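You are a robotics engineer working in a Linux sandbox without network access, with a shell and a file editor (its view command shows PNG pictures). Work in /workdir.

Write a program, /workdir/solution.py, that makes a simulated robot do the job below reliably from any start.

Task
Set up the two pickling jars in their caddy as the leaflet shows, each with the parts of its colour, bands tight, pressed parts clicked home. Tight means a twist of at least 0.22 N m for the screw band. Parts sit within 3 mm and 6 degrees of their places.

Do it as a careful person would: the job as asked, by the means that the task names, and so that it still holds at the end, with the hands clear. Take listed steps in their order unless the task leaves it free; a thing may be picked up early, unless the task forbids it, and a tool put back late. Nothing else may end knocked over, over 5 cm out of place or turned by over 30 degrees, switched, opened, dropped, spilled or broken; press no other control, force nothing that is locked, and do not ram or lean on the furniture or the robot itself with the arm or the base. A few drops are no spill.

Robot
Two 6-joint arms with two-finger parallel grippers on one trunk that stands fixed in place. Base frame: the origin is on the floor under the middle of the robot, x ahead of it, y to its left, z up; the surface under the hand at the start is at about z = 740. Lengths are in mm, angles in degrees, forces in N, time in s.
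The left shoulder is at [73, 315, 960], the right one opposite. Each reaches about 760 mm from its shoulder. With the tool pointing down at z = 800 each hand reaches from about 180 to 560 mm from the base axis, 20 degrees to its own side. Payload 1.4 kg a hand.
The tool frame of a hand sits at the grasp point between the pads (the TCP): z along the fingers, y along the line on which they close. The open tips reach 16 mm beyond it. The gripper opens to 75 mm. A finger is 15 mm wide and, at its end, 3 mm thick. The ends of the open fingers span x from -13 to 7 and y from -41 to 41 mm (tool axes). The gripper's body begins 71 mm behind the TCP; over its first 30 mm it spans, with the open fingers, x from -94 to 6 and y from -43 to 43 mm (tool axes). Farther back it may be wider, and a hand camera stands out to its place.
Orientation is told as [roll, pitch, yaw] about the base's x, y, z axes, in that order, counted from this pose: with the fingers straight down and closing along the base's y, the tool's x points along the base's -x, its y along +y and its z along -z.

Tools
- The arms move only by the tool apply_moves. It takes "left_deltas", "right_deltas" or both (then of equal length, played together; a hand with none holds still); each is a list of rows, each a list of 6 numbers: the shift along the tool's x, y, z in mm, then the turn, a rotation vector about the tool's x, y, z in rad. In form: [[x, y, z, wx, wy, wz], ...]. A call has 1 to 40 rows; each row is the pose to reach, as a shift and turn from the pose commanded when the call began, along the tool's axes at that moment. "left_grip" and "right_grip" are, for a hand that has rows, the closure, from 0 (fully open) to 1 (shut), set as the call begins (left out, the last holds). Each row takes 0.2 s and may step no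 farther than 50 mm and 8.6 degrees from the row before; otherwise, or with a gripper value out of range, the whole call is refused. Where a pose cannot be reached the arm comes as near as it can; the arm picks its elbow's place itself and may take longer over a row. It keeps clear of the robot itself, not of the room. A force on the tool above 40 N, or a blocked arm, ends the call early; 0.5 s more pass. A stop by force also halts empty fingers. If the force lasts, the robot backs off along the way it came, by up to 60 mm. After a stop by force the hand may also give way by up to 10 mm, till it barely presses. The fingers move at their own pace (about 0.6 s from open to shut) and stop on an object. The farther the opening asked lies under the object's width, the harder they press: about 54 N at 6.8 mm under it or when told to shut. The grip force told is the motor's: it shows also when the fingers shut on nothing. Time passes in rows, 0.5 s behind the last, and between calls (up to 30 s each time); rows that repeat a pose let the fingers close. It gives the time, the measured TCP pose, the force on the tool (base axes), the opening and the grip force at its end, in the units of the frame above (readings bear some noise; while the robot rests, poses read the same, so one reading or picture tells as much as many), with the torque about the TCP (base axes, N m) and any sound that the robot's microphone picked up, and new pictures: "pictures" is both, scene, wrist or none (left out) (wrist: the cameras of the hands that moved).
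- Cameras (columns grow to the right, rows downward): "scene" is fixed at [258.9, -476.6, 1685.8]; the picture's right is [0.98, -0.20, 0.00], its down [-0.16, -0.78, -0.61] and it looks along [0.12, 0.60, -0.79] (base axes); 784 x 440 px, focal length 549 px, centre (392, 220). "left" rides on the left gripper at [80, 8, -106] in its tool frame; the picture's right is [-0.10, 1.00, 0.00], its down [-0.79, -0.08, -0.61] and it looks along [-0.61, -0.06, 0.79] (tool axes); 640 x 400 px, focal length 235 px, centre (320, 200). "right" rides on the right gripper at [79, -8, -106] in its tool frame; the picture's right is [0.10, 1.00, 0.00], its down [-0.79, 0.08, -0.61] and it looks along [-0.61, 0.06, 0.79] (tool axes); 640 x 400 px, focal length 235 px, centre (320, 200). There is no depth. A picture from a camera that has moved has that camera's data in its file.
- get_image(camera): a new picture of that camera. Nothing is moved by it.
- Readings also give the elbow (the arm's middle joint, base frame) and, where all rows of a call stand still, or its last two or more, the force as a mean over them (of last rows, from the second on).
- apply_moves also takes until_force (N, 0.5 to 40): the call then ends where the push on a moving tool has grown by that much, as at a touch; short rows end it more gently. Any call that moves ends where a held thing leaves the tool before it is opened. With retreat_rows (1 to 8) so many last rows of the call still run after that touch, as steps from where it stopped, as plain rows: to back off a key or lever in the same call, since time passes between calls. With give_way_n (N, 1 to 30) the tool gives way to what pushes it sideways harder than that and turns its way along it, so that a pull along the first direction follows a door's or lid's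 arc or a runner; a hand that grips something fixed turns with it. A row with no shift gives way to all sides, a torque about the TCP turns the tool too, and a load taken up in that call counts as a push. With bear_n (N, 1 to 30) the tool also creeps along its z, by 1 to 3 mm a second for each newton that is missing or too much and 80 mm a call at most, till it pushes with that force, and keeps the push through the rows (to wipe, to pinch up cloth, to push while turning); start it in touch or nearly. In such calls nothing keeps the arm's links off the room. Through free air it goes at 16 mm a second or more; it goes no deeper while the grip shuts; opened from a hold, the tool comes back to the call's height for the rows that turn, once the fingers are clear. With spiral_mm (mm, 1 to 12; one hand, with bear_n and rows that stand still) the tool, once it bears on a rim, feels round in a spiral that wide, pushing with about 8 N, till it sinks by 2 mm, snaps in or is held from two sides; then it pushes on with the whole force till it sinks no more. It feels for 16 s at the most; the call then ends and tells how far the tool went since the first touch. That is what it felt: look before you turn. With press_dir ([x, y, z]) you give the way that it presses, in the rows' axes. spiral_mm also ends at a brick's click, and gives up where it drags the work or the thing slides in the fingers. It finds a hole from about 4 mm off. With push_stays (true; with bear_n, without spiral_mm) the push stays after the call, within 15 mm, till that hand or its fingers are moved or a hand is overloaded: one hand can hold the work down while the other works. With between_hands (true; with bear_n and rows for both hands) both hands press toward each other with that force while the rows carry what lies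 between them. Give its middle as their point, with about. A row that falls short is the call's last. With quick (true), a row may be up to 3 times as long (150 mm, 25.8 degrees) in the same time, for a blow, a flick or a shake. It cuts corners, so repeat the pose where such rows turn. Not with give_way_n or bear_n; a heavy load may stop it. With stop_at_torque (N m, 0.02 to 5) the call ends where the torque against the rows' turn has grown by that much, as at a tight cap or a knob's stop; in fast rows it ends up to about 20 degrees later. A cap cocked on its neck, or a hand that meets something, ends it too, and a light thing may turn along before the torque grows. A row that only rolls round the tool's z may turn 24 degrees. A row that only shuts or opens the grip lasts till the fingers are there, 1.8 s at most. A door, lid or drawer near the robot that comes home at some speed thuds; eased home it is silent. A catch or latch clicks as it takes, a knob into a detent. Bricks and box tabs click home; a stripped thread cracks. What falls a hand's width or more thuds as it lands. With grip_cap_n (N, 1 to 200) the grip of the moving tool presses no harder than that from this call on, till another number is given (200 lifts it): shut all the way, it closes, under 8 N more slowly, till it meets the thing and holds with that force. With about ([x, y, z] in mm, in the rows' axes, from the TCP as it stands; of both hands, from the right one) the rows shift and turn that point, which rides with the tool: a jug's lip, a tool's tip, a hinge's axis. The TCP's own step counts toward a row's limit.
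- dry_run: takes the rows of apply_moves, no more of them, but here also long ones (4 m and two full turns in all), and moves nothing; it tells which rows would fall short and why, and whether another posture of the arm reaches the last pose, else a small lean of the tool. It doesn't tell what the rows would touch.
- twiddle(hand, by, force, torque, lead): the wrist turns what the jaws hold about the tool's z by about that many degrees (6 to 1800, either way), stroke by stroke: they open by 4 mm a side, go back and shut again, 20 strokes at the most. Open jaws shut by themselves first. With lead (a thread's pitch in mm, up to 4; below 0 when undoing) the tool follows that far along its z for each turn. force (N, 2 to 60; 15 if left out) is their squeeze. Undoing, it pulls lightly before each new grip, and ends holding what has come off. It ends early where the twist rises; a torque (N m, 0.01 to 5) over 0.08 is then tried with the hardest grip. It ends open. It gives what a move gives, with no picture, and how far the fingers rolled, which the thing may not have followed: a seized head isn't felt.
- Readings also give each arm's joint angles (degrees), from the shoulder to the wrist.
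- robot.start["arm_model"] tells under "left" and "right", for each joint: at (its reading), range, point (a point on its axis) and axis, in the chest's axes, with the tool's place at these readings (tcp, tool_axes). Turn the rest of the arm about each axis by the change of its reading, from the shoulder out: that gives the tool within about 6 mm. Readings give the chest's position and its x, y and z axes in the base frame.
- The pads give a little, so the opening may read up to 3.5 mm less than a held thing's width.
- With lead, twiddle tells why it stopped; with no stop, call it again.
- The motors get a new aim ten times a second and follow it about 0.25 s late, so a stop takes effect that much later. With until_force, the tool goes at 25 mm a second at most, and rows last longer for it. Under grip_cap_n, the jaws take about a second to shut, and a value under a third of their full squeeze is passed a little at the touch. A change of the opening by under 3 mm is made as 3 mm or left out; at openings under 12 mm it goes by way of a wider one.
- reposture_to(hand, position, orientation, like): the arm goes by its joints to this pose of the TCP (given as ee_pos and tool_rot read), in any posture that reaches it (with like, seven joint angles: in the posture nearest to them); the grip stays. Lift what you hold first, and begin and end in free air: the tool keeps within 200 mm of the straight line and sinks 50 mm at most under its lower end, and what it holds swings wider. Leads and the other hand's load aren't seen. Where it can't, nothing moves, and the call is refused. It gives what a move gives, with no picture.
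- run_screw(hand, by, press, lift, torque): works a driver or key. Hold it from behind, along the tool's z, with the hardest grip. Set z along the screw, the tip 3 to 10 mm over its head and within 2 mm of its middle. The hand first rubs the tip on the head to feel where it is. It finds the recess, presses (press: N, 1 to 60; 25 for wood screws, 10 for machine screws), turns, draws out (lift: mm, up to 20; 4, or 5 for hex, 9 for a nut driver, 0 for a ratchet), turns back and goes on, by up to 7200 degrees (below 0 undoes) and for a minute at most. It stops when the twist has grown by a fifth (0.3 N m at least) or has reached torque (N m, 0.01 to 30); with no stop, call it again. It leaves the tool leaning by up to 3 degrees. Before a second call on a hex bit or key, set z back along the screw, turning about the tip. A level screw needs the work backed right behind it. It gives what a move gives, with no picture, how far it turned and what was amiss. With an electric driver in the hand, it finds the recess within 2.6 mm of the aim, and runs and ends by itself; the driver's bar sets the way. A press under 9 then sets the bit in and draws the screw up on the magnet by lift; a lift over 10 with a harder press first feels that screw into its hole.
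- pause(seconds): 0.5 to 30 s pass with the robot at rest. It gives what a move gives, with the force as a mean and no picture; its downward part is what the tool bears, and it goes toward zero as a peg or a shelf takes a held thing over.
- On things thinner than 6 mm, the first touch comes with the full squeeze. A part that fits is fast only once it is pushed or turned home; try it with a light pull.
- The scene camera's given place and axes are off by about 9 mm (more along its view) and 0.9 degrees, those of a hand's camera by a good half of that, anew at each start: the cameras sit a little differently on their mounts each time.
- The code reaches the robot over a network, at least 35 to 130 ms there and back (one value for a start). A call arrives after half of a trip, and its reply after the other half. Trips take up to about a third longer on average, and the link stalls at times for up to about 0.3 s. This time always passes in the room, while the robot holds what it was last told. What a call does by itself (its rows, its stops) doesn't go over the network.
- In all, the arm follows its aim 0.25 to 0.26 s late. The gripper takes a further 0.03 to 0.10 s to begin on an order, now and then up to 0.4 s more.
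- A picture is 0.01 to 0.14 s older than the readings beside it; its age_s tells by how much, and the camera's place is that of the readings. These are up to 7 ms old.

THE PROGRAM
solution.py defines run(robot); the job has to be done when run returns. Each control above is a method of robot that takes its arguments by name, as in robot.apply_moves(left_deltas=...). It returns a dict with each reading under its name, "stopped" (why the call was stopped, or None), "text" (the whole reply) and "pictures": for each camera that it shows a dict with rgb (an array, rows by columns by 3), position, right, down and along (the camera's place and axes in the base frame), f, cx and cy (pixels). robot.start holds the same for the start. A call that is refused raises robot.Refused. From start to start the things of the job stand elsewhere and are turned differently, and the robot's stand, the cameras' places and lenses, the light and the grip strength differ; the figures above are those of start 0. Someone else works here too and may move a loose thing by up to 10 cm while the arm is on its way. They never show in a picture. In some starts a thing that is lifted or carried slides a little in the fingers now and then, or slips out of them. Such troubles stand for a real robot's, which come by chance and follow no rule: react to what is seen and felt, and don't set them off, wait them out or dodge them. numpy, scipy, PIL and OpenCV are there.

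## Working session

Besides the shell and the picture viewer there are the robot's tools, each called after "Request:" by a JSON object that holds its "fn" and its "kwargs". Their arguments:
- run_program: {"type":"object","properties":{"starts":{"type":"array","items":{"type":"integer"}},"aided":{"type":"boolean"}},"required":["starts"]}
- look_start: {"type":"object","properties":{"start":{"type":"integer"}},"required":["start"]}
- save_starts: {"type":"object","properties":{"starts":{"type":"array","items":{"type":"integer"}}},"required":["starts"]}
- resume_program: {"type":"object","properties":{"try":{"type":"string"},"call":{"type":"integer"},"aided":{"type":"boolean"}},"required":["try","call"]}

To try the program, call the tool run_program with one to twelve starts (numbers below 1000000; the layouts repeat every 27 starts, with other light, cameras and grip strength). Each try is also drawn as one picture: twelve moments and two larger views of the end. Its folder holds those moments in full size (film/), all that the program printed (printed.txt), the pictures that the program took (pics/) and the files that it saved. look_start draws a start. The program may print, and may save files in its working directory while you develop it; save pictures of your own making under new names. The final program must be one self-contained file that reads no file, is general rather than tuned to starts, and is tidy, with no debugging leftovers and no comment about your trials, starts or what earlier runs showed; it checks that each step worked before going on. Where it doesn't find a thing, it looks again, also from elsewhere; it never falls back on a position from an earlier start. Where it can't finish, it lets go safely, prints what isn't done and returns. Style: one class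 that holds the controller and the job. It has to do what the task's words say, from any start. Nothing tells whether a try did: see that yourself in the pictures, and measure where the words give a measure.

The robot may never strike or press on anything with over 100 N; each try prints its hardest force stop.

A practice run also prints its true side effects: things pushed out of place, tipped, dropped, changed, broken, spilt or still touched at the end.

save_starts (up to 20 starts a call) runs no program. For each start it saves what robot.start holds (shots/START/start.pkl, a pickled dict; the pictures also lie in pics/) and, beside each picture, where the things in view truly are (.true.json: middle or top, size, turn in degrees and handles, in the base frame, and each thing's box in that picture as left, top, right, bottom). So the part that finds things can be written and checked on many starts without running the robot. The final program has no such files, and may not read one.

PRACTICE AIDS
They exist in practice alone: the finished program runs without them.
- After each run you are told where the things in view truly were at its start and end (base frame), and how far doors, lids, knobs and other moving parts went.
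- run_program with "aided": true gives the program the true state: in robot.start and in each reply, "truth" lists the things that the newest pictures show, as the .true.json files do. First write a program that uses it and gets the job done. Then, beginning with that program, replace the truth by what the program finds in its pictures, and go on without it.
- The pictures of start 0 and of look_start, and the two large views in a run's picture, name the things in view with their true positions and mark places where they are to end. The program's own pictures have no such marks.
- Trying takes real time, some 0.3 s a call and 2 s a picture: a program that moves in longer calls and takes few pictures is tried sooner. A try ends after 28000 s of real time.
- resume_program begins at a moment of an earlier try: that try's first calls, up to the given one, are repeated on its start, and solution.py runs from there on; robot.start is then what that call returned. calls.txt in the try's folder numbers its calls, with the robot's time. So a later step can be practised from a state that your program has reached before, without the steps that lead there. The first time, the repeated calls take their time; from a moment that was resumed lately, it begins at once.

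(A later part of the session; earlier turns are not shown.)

View /workdir/v/a.png

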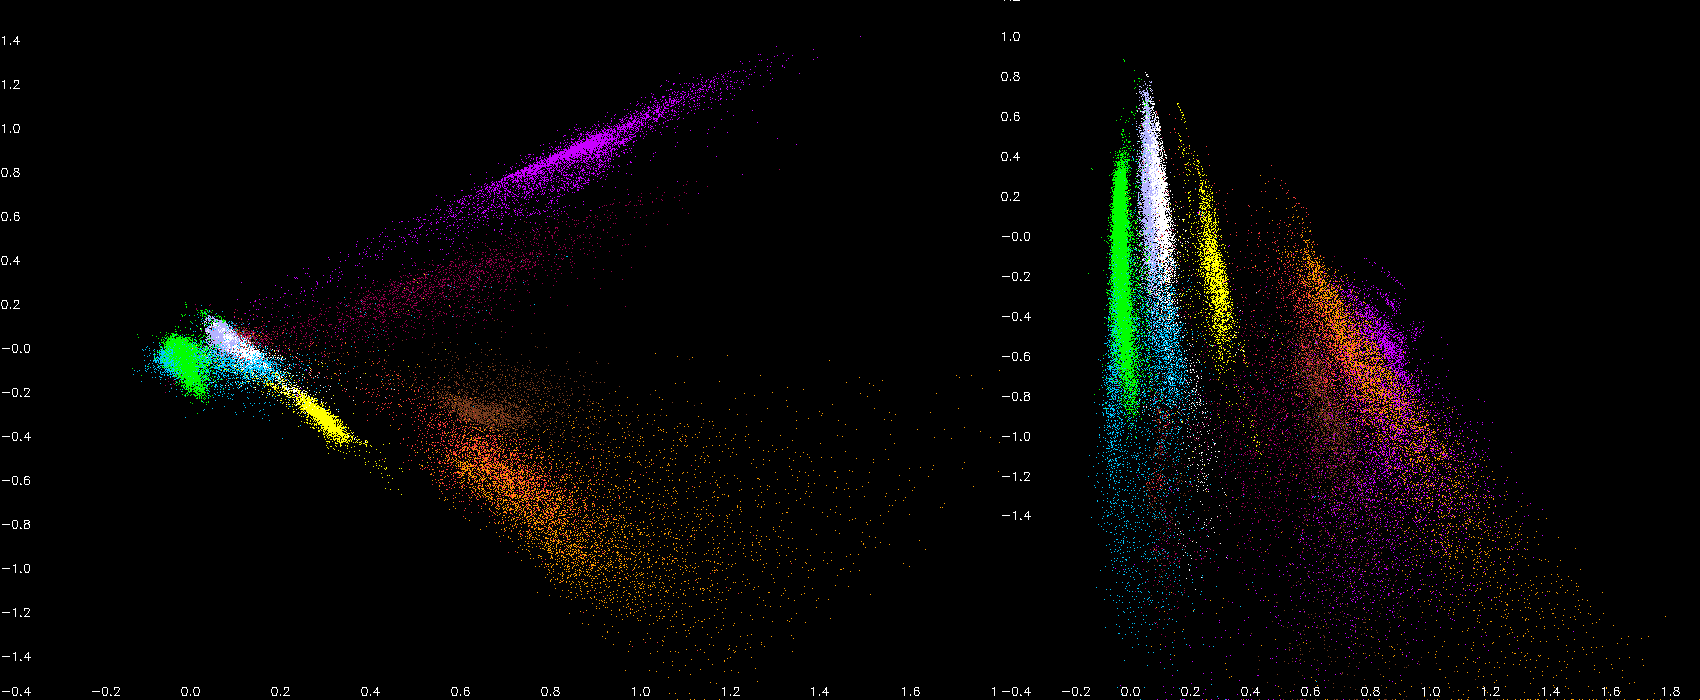

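```bash
cd /workdir; ls -la . dev runs v 2>/dev/null | head -120; cat solution.py
```

```text
.:
total 40
drwxr-xr-x  8 agent agent 4096 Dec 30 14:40 .
drwxr-xr-x 22 root  root  4096 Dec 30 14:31 ..
drwxr-xr-x  3 agent agent 4096 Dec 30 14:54 dev
drwxr-xr-x  2 agent agent 4096 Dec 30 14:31 pics
drwxr-xr-x  7 agent agent 4096 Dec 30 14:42 runs
drwxr-xr-x 42 agent agent 4096 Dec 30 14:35 shots
-rw-r--r--  1 agent agent 1767 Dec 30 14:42 solution.py
drwxr-xr-x  3 agent agent 4096 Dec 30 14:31 start0
drwxr-xr-x  2 agent agent 4096 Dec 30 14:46 v

dev:
total 316
drwxr-xr-x 3 agent agent   4096 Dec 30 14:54 .
drwxr-xr-x 8 agent agent   4096 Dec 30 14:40 ..
drwxr-xr-x 2 agent agent   4096 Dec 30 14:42 __pycache__
-rw-r--r-- 1 agent agent   1998 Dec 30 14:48 arm1.py
-rw-r--r-- 1 agent agent   1989 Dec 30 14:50 arm2.py
-rw-r--r-- 1 agent agent   2034 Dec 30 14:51 arm3.py
-rw-r--r-- 1 agent agent   2361 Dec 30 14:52 arm4.py
-rw-r--r-- 1 agent agent 120354 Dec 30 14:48 ba.pkl
-rw-r--r-- 1 agent agent   5148 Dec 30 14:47 ba.py
-rw-r--r-- 1 agent agent   4339 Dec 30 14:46 cal1.py
-rw-r--r-- 1 agent agent   1812 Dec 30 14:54 close.py
-rw-r--r-- 1 agent agent   2222 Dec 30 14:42 ex.py
-rw-r--r-- 1 agent agent   1646 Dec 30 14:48 geo.json
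-rw-r--r-- 1 agent agent   1676 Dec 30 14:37 kin.py
-rw-r--r-- 1 agent agent   4155 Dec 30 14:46 o0.txt
-rw-r--r-- 1 agent agent   4185 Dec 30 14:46 o27.txt
-rw-r--r-- 1 agent agent  53389 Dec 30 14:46 poses_005_start0.pkl
-rw-r--r-- 1 agent agent  53389 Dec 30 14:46 poses_005_start27.pkl
-rw-r--r-- 1 agent agent   7951 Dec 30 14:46 vis.py

runs:
total 28
drwxr-xr-x 7 agent agent 4096 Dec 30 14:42 .
drwxr-xr-x 8 agent agent 4096 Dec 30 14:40 ..
drwxr-xr-x 4 agent agent 4096 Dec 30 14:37 003_start0
drwxr-xr-x 4 agent agent 4096 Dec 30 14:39 004_start0
drwxr-xr-x 4 agent agent 4096 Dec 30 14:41 005_start0
drwxr-xr-x 4 agent agent 4096 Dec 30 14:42 005_start27
drwxr-xr-x 4 agent agent 4096 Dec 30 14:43 006_start0

v:
total 160636
drwxr-xr-x 2 agent agent    4096 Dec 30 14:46 .
drwxr-xr-x 8 agent agent    4096 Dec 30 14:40 ..
-rw-r--r-- 1 agent agent   76016 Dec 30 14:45 a.png
-rw-r--r-- 1 agent agent 4716724 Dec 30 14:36 all0.png
-rw-r--r-- 1 agent agent 4901826 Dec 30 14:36 all1.png
-rw-r--r-- 1 agent agent 4583645 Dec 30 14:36 all2.png
-rw-r--r-- 1 agent agent 2678393 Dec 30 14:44 b.png
-rw-r--r-- 1 agent agent 1298768 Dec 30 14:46 f_005_start0_0_left.png
-rw-r--r-- 1 agent agent 1190066 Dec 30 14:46 f_005_start0_0_right.png
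-rw-r--r-- 1 agent agent 1436870 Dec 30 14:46 f_005_start0_10_left.png
-rw-r--r-- 1 agent agent 1361773 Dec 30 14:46 f_005_start0_11_left.png
-rw-r--r-- 1 agent agent 1365552 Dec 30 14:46 f_005_start0_12_left.png
-rw-r--r-- 1 agent agent 1341596 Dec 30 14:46 f_005_start0_13_left.png
-rw-r--r-- 1 agent agent 1315917 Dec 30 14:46 f_005_start0_14_left.png
-rw-r--r-- 1 agent agent 1430864 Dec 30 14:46 f_005_start0_15_left.png
-rw-r--r-- 1 agent agent 1354100 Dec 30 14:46 f_005_start0_16_left.png
-rw-r--r-- 1 agent agent 1238263 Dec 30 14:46 f_005_start0_17_left.png
-rw-r--r-- 1 agent agent 1463463 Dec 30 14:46 f_005_start0_18_left.png
-rw-r--r-- 1 agent agent 1374161 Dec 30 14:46 f_005_start0_19_left.png
-rw-r--r-- 1 agent agent 1310468 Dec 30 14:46 f_005_start0_1_left.png
-rw-r--r-- 1 agent agent 1471587 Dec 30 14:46 f_005_start0_20_left.png
-rw-r--r-- 1 agent agent 1436051 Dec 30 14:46 f_005_start0_21_left.png
-rw-r--r-- 1 agent agent 1461330 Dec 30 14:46 f_005_start0_22_left.png
-rw-r--r-- 1 agent agent 1460465 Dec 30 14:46 f_005_start0_23_left.png
-rw-r--r-- 1 agent agent 1357245 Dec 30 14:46 f_005_start0_24_left.png
-rw-r--r-- 1 agent agent 1368897 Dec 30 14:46 f_005_start0_25_left.png
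-rw-r--r-- 1 agent agent 1344368 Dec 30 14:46 f_005_start0_26_left.png
-rw-r--r-- 1 agent agent 1323640 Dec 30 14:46 f_005_start0_27_left.png
-rw-r--r-- 1 agent agent 1157118 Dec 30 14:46 f_005_start0_28_right.png
-rw-r--r-- 1 agent agent 1153585 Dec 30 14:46 f_005_start0_29_right.png
-rw-r--r-- 1 agent agent 1376805 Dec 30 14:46 f_005_start0_2_left.png
-rw-r--r-- 1 agent agent 1209335 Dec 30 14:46 f_005_start0_30_right.png
-rw-r--r-- 1 agent agent 1176639 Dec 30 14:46 f_005_start0_31_right.png
-rw-r--r-- 1 agent agent 1180991 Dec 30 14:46 f_005_start0_32_right.png
-rw-r--r-- 1 agent agent 1149894 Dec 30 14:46 f_005_start0_33_right.png
-rw-r--r-- 1 agent agent 1206888 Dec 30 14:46 f_005_start0_34_right.png
-rw-r--r-- 1 agent agent 1236730 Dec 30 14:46 f_005_start0_35_right.png
-rw-r--r-- 1 agent agent 1116476 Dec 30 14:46 f_005_start0_36_right.png
-rw-r--r-- 1 agent agent 1147715 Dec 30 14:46 f_005_start0_37_right.png
-rw-r--r-- 1 agent agent 1259570 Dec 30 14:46 f_005_start0_38_right.png
-rw-r--r-- 1 agent agent 1213264 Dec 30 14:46 f_005_start0_39_right.png
-rw-r--r-- 1 agent agent 1328146 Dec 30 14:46 f_005_start0_3_left.png
-rw-r--r-- 1 agent agent 1224448 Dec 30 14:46 f_005_start0_40_right.png
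-rw-r--r-- 1 agent agent 1204699 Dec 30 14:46 f_005_start0_41_right.png
-rw-r--r-- 1 agent agent 1198371 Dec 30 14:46 f_005_start0_42_right.png
-rw-r--r-- 1 agent agent 1208188 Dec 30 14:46 f_005_start0_43_right.png
-rw-r--r-- 1 agent agent 1206297 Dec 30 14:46 f_005_start0_44_right.png
-rw-r--r-- 1 agent agent 1247860 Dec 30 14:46 f_005_start0_45_right.png
-rw-r--r-- 1 agent agent 1171132 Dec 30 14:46 f_005_start0_46_right.png
-rw-r--r-- 1 agent agent 1293233 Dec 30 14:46 f_005_start0_47_right.png
-rw-r--r-- 1 agent agent 1178875 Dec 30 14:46 f_005_start0_48_right.png
-rw-r--r-- 1 agent agent 1211470 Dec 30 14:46 f_005_start0_49_right.png
-rw-r--r-- 1 agent agent 1273048 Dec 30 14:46 f_005_start0_4_left.png
-rw-r--r-- 1 agent agent 1149186 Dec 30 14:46 f_005_start0_50_right.png
-rw-r--r-- 1 agent agent 1317728 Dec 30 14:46 f_005_start0_51_right.png
-rw-r--r-- 1 agent agent 1235657 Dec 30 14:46 f_005_start0_52_right.png
-rw-r--r-- 1 agent agent 1288975 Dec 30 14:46 f_005_start0_53_right.png
-rw-r--r-- 1 agent agent 1208357 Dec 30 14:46 f_005_start0_54_right.png
-rw-r--r-- 1 agent agent 1375461 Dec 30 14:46 f_005_start0_5_left.png
-rw-r--r-- 1 agent agent 1489120 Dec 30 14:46 f_005_start0_6_left.png
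-rw-r--r-- 1 agent agent 1446777 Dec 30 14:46 f_005_start0_7_left.png
-rw-r--r-- 1 agent agent 1465362 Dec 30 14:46 f_005_start0_8_left.png
-rw-r--r-- 1 agent agent 1330264 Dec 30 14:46 f_005_start0_9_left.png
-rw-r--r-- 1 agent agent 1245383 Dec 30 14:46 f_005_start27_0_left.png
-rw-r--r-- 1 agent agent 1172224 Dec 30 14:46 f_005_start27_0_right.png
-rw-r--r-- 1 agent agent 1252623 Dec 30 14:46 f_005_start27_10_left.png
-rw-r--r-- 1 agent agent 1273338 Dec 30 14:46 f_005_start27_11_left.png
-rw-r--r-- 1 agent agent 1249652 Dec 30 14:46 f_005_start27_12_left.png
-rw-r--r-- 1 agent agent 1229685 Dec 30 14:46 f_005_start27_13_left.png
-rw-r--r-- 1 agent agent 1300982 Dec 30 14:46 f_005_start27_14_left.png
-rw-r--r-- 1 agent agent 1241148 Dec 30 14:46 f_005_start27_15_left.png
-rw-r--r-- 1 agent agent 1204551 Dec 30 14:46 f_005_start27_16_left.png
-rw-r--r-- 1 agent agent 1319395 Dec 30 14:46 f_005_start27_17_left.png
import sys; sys.path.insert(0,'/workdir/dev')
from ex import *
def run(robot):
    c=C(robot); c.show=lambda *a:None
    def go(h,p,R,**kw):
        q,e=c.arm[h].ik(np.array(p,float),R,c.q(h))
        if e>0.5: print('unreach',h,p,q); return False
        c.move(h,p,R,**kw); return True
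    go('left',[330,150,1000],rpy([0,0,0]))
    go('right',[330,-200,1020],rpy([0,-30,60]))
    p,R=lookpose('right',[330,150,1050],90,10,270,15)
    go('right',p,R,pictures='wrist')
    for yaw,g in ((45,0),(90,0),(90,1),(-90,0),(0,1)):
        go('left',[330,150,1000],rpy([0,0,yaw]),grip=g,hold=4)
        c.rec(robot.get_image(camera='right'),'grip')
        c.last=c.log[-2][1]
    go('left',[300,450,1000],rpy([0,0,0]),grip=0)
    go('right',[300,-300,1000],rpy([0,0,0]))
    def close(h,t,az,el,dist,off=10):
        p,R=lookpose(h,t,az,el,dist,off)
        up=p+[0,0,110]
        if c.arm[h].ik(p,R,c.q(h))[1]>0.5: print('unreach',t); return
        if go(h,up,R):
            go(h,p,R,pictures='wrist',tag=str(t)); go(h,up,R)
    close('right',[443,-283,749],0,25,105)
    close('right',[443,-283,749],0,55,130)
    close('right',[303,-118,754],20,25,105,)
    close('right',[418,-92,747],40,30,105)
    close('right',[570,-153,756],0,30,110)
    close('right',[570,-153,756],10,55,140)
    close('right',[494,-106,755],50,35,130)
    close('right',[558,-9,815],40,25,140)
    close('right',[558,-9,815],40,55,150)
    close('right',[443,-15,747],20,35,130)
    close('right',[315,64,755],70,25,105)
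    close('right',[274,202,810],90,15,170)
    go('right',[300,-300,1000],rpy([0,0,0]))
    close('left',[594,525,748],10,28,100)
    close('left',[314,306,747],-40,55,140)
    close('left',[686,474,800],10,15,160)
    close('left',[471,240,774],-20,55,170)
    c.save()
```

```bash
cd /workdir/dev; wc -l *.py; cat kin.py vis.py
```

```text
   29 arm1.py
   28 arm2.py
   29 arm3.py
   33 arm4.py
   83 ba.py
   75 cal1.py
   28 close.py
   40 ex.py
   35 kin.py
  129 vis.py
  509 total
import numpy as np, pickle
from scipy.spatial.transform import Rotation as Rot
R0=np.diag([-1.,1,-1])
def rpy(r): return Rot.from_euler('xyz',r,degrees=True).as_matrix()@R0
def torpy(R): return Rot.from_matrix(R@R0).as_euler('xyz',degrees=True)
def rv(w): return Rot.from_rotvec(w).as_matrix()
class Arm:
    def __init__(s,m,chest):
        idx=[0,1,3,4,5,6]
        s.at=np.array(m['at'])[idx]; s.rng=np.array(m['range'])[idx]
        s.pt=np.array(m['point'])[idx]+chest; s.ax=np.array(m['axis'])[idx]
        s.ax/=np.linalg.norm(s.ax,axis=1)[:,None]
        s.tcp=np.array(m['tcp'])+chest; s.R=Rot.from_matrix(np.array(m['tool_axes']).T).as_matrix()
    def fk(s,q,full=False):
        R=np.eye(3); t=np.zeros(3); P=[];A=[]
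        for i in range(6):
            P.append(R@s.pt[i]+t); A.append(R@s.ax[i])
            Ri=rv(s.ax[i]*np.radians(q[i]-s.at[i]))
            t=t+R@(s.pt[i]-Ri@s.pt[i]); R=R@Ri
        if full: return R@s.tcp+t,R@s.R,np.array(P),np.array(A)
        return R@s.tcp+t,R@s.R
    def ik(s,p,R,q0=None):
        q=np.array(s.at if q0 is None else q0,float)
        for it in range(60):
            pp,RR,P,A=s.fk(q,True)
            e=np.r_[p-pp,200*Rot.from_matrix(R@RR.T).as_rotvec()]
            if np.linalg.norm(e)<0.05: break
            J=np.vstack([np.cross(A,pp-P).T,200*A.T])
            dq=np.degrees(np.linalg.solve(J.T@J+100*np.eye(6),J.T@e))
            dq*=min(1,25/np.abs(dq).max())
            q=np.clip(q+dq,s.rng[:,0],s.rng[:,1])
        return q,np.linalg.norm(e)
def load(s=0):
    d=pickle.load(open(f'/workdir/shots/{s}/start.pkl','rb'))
    return d,{h:Arm(d['arm_model'][h],np.array([0,0,960.])) for h in ('left','right')}
import numpy as np, cv2
from types import SimpleNamespace as NS
from scipy.spatial.transform import Rotation as Rot
from kin import rv
def solid(profile,core=(0,0),at=(0,0),kind='body'):
    r,z=np.array(profile,float).T
    return NS(r=r,z=z,zi=z+1e-4*np.arange(len(z)),core=np.array(core,float),at=np.array(at,float),kind=kind)
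def shapes(g):
    S={}
    S['lid']=[solid([(g.lid_pr-1.5,0),(g.lid_pr,g.lid_z0),(25,g.lid_z0),(25,g.lid_z1),(g.lid_br,g.lid_z1),(g.lid_br,18)]),solid([(g.lid_hr,-1),(g.lid_hr,17),(g.lid_cr,18)],kind='hole')]
    S['weight']=[solid([(g.w_r0,0),(20,g.w_z0),(20,g.w_z1),(g.w_kr,g.w_z1),(g.w_kr,g.w_z2),(g.w_kr-2,27.5)])]
    S['cap']=[solid([(g.c_r,0),(g.c_r,g.c_z),(10,14)])]
    S['grommet']=[solid([(g.g_r0,0),(g.g_r1,2),(g.g_r1,g.g_z),(11,g.g_z),(11,17)]),solid([(g.g_hr-1,-1),(g.g_hr-1,16),(g.g_hr,17)],kind='hole')]
    S['bell']=[solid([(11,0),(11,g.b_z),(6,30)])]
    S['band']=[solid([(g.s_r,0),(g.s_r,g.s_z),(g.s_r1,15)]),solid([(25.5,-1),(25.5,13),(g.s_hr,13),(g.s_hr,15)],kind='hole')]
    S['airlock']=[solid([(g.a_sr-1,0),(g.a_sr,1),(g.a_sr,g.a_z0),(g.a_r0,g.a_z0),(16.5,g.a_z1),(16.5,g.a_z2),(g.a_tr,g.a_z2),(g.a_tr,g.a_z3)])]
    S['tamper']=[solid([(11,0),(11,g.t_z0),(g.t_r1,g.t_z1),(g.t_r1,g.t_z2),(g.t_r2,g.t_z3),(g.t_r2,g.t_z4),(g.t_r3,104)])]
    S['holder']=[solid([(g.h_r0,0),(g.h_r0,g.h_z0),(g.h_r1,g.h_z1)]),solid([(g.h_hr,11),(g.h_hr,g.h_z1)],kind='hole')]
    S['block']=[solid([(0,0),(0,g.k_z)],(g.k_a,g.k_b)),solid([(g.k_hr,5),(g.k_hr,g.k_z)],kind='hole')]
    S['caddy']=[solid([(0,0),(0,34)],(125,55)),solid([(g.d_hr,10),(g.d_hr,34)],at=(0,g.d_hy),kind='hole')]
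    for sg in (-1,1):
        S['caddy'].append(solid([(2,g.d_z0),(2,34-g.d_ch),(2+g.d_ch,34)],(g.d_a-2,g.d_a-2),(sg*g.d_x,g.d_y),'hole'))
        S['caddy'].append(solid([(0,34.1)],(g.d_ta,g.d_tb),(sg*g.d_x,g.d_ty),'mark'))
    S['jar']=[solid([(g.j_cr,g.j_z0),(g.j_cr,g.j_z1)],(g.j_a-g.j_cr,g.j_a-g.j_cr))]
    return S
G0=dict(lid_pr=20,lid_z0=4,lid_z1=7,lid_br=11.5,lid_hr=7.2,lid_cr=8.2,w_r0=18,w_z0=2,w_z1=10,w_kr=6,w_z2=26,c_r=19.5,c_z=12,g_r0=5.5,g_r1=7,g_z=8,g_hr=5,b_z=29,
 s_r=29,s_z=13,s_r1=27,s_hr=20,a_sr=3.7,a_z0=12,a_r0=8,a_z1=16,a_z2=20,a_tr=4,a_z3=48,t_z0=35,t_z1=48,t_r1=6.5,t_z2=74,t_z3=84,t_r2=9,t_z4=99,t_r3=6,
 h_r0=24,h_z0=12,h_r1=17,h_z1=40,h_hr=12,k_a=25,k_b=25,k_z=24,k_hr=4.5,d_hr=12,d_hy=0,d_z0=8,d_ch=2,d_a=30.5,d_x=68,d_y=0,d_ta=25,d_tb=7,d_ty=-44,j_cr=4,j_z0=5,j_z1=76,j_a=26)
def radial(s,P):
    d=np.abs(P[...,:2]-s.at)-s.core
    return np.hypot(*np.moveaxis(np.maximum(d,0),-1,0))+np.minimum(d.max(-1),0)
def inside(shape,P,tol=0.15):
    res=np.zeros(P.shape[:-1],bool); z=P[...,2]
    for s in shape:
        if s.kind=='body': res|=(radial(s,P)<np.interp(z,s.zi,s.r)-tol)&(z>s.z[0]+tol)&(z<s.z[-1]-tol)
        elif s.kind=='hole': res&=~((radial(s,P)<np.interp(z,s.zi,s.r)+tol)&(z>s.z[0]-tol))
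    return res
def outline(shape,eye,step,ref=None):
    """points, tangents of creases and limbs in the thing's frame"""
    X=[];T=[]
    for s,s0 in zip(shape,ref or shape):
        a,b=s.core
        for i,(r,z) in enumerate(zip(s.r,s.z)):
            r0=s0.r[i]
            if s.kind=='hole' and s0.z[i]<0: continue
            if s0.core[0]==0:
                n=int(np.clip(2*np.pi*r0/step,10,72)); f=np.arange(n)*2*np.pi/n
                X.append(np.c_[s.at[0]+r*np.cos(f),s.at[1]+r*np.sin(f),np.full(n,z)]); T.append(np.c_[-np.sin(f),np.cos(f),0*f])
            else:
                for k in (0,1):
                    n=int(np.clip(2*s0.core[k]/step,4,40)); t=(np.arange(n)+.5)/n*2-1
                    for sg in (-1,1):
                        P=np.zeros((n,3)); P[:,k]=t*s.core[k]; P[:,1-k]=sg*(s.core[1-k]+r); P[:,:2]+=s.at; P[:,2]=z
                        X.append(P); T.append(np.tile(np.eye(3)[k],(n,1)))
        if s.kind!='body': continue
        for i in range(len(s.r)-1):
            dr,dz=s.r[i+1]-s.r[i],s.z[i+1]-s.z[i]; dz0=s0.z[i+1]-s0.z[i]
            if dz0<2.5: continue
            n=int(np.clip(dz0/step,1,20)); t=(np.arange(n)+.5)/n
            r=s.r[i]+t*dr; z=s.z[i]+t*dz
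            if s0.core[0]==0:
                e=eye[:2]-s.at; rho=np.hypot(*e); az=np.arctan2(e[1],e[0])
                c=(s0.r[i]+(s0.r[i+1]-s0.r[i])/dz0*(eye[2]-s0.z[i]))/max(rho,1e-6)
                if abs(c)>=1: continue
                for f in (az+np.arccos(c),az-np.arccos(c)):
                    X.append(np.c_[s.at[0]+r*np.cos(f),s.at[1]+r*np.sin(f),z]); T.append(np.tile([dr*np.cos(f),dr*np.sin(f),dz],(n,1))/np.hypot(dr,dz))
            else:
                for sx in (-1,1):
                    for sy in (-1,1):
                        if s0.r[i]>0 and (sx*eye[0]>s0.core[0])==(sy*eye[1]>s0.core[1]): continue
                        X.append(np.c_[sx*(a+r*.707),sy*(b+r*.707),z]); T.append(np.tile([0,0,1.],(n,1)))
    return np.vstack(X),np.vstack(T)
STEPS=np.r_[0.6,1.2,2:12:1.5,12:60:3,60:260:10]
def hidden(shape,X,eye):
    d=eye-X; d/=np.linalg.norm(d,axis=1)[:,None]
    return inside(shape,X[:,None]+STEPS[:,None]*d[:,None]).any(1)
def view(P):
    v=NS(p=np.array(P['position'],float),R=Rot.from_matrix(np.c_[P['right'],P['down'],P['along']]).as_matrix(),f=P['f'],c=np.array([P['cx']-.5,P['cy']-.5]),rgb=P['rgb'],k1=0.)
    im=P['rgb'].astype(np.float32)
    L=np.log(cv2.GaussianBlur(im,(0,0),0.7)+4); a=L[...,0]-L[...,1]; b=L[...,2]-L[...,1]
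    m=(a<0.0)&(b<-0.05)&(im[...,1]>60)
    a0,b0=(np.median(a[m]),np.median(b[m])) if m.sum()>2000 else (-0.06,-0.2)
    v.a,v.b,v.l=a-a0,b-b0,L.mean(2)
    v.feat=np.sqrt(im+2)
    return v
def proj(v,X):
    c=(X-v.p)@v.R; u=c[...,:2]/np.maximum(c[...,2:],1)
    return u*(1+v.k1*np.minimum((u**2).sum(-1,keepdims=True),4))*v.f+v.c
def sample(img,uv): return cv2.remap(img,uv[...,0].astype(np.float32),uv[...,1].astype(np.float32),cv2.INTER_LINEAR,borderMode=cv2.BORDER_REPLICATE)
def strength(v,uv,n,offs):
    t=np.c_[-n[:,1],n[:,0]]
    o=np.r_[offs[0]-1.0,offs[0]-.5,offs,offs[-1]+.5,offs[-1]+1.0]
    pr=sum(sample(v.feat,uv[:,None]+o[:,None]*n[:,None]+k*t[:,None]) for k in (-1,0,1))/3
    d=pr[:,4:]+pr[:,3:-1]-pr[:,1:-3]-pr[:,:-4]
    lum=d.mean(-1,keepdims=True)
    return np.sqrt(lum[...,0]**2+4*((d-lum)**2).mean(-1))/2
def edges_of(v,things,th,px=3.5):
    eye=(v.p-th.p)@th.R; dist=np.linalg.norm(eye)
    step=px*dist/v.f
    X,T=outline(th.shape,eye,step); idx=np.arange(len(X))
    W=X@th.R.T+th.p; uv=proj(v,W); H,Wd=v.a.shape
    ok=((W-v.p)@v.R[:,2]>20)&(uv[:,0]>4)&(uv[:,0]<Wd-5)&(uv[:,1]>4)&(uv[:,1]<H-5)
    if hasattr(v,'mask'): ok&=sample(v.mask,uv[None])[0]==0
    idx=idx[ok]
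    if len(idx): idx=idx[~hidden(th.shape,X[idx],eye)]
    for o in things:
        if o is not th and len(idx) and np.linalg.norm(o.p-th.p)<260:
            idx=idx[~hidden(o.shape,(W[idx]-o.p)@o.R,(v.p-o.p)@o.R)]
    t=proj(v,W[idx]+0.1*T[idx]@th.R.T)-uv[idx]; t/=np.linalg.norm(t,axis=1)[:,None]+1e-9
    return NS(th=th,idx=idx,X=X[idx],uv=uv[idx],n=np.c_[t[:,1],-t[:,0]],eye=eye,step=step,ref=th.shape)
def match(v,e,rng=2.5,shift=(0,0)):
    offs=np.arange(-rng-.5,rng+.6,.5); uv=e.uv+shift
    s=strength(v,uv,e.n,offs)
    pk=(s[:,1:-1]>=s[:,:-2])&(s[:,1:-1]>=s[:,2:])
    sc=pk*np.minimum(s[:,1:-1],1.5)*np.exp(-.5*(offs[1:-1]/(0.6*rng))**2)
    k=sc.argmax(1)+1; i=np.arange(len(k)); a,b,c=s[i,k-1],s[i,k],s[i,k+1]
    d=offs[k]+.5*np.clip(.5*(a-c)/np.minimum(a-2*b+c,-1e-6),-.5,.5)
    e.hit=uv+d[:,None]*e.n; e.w=(sc.max(1)>0)*np.clip((b-0.25)/0.6,0,1)
def coarse(v,e,R=8):
    offs=np.arange(-1.5*R,1.5*R+.1,.5); s=np.minimum(strength(v,e.uv,e.n,offs),1.5)
    g=np.arange(-R,R+.1,1.); sh=np.stack(np.meshgrid(g,g),-1).reshape(-1,2)
    k=np.rint((e.n@sh.T-offs[0])*2).astype(int)
    sc=np.take_along_axis(s,k,1).mean(0); j=sc.argmax()
    return sh[j],sc[j]
def draw(v,es,k=3,hits=True):
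    im=cv2.resize(v.rgb,None,fx=k,fy=k,interpolation=cv2.INTER_CUBIC)
    for e in es:
        for p in e.uv: cv2.circle(im,tuple(np.rint((p+.5)*k-.5).astype(int).tolist()),1,(0,255,255),-1)
    return im
```

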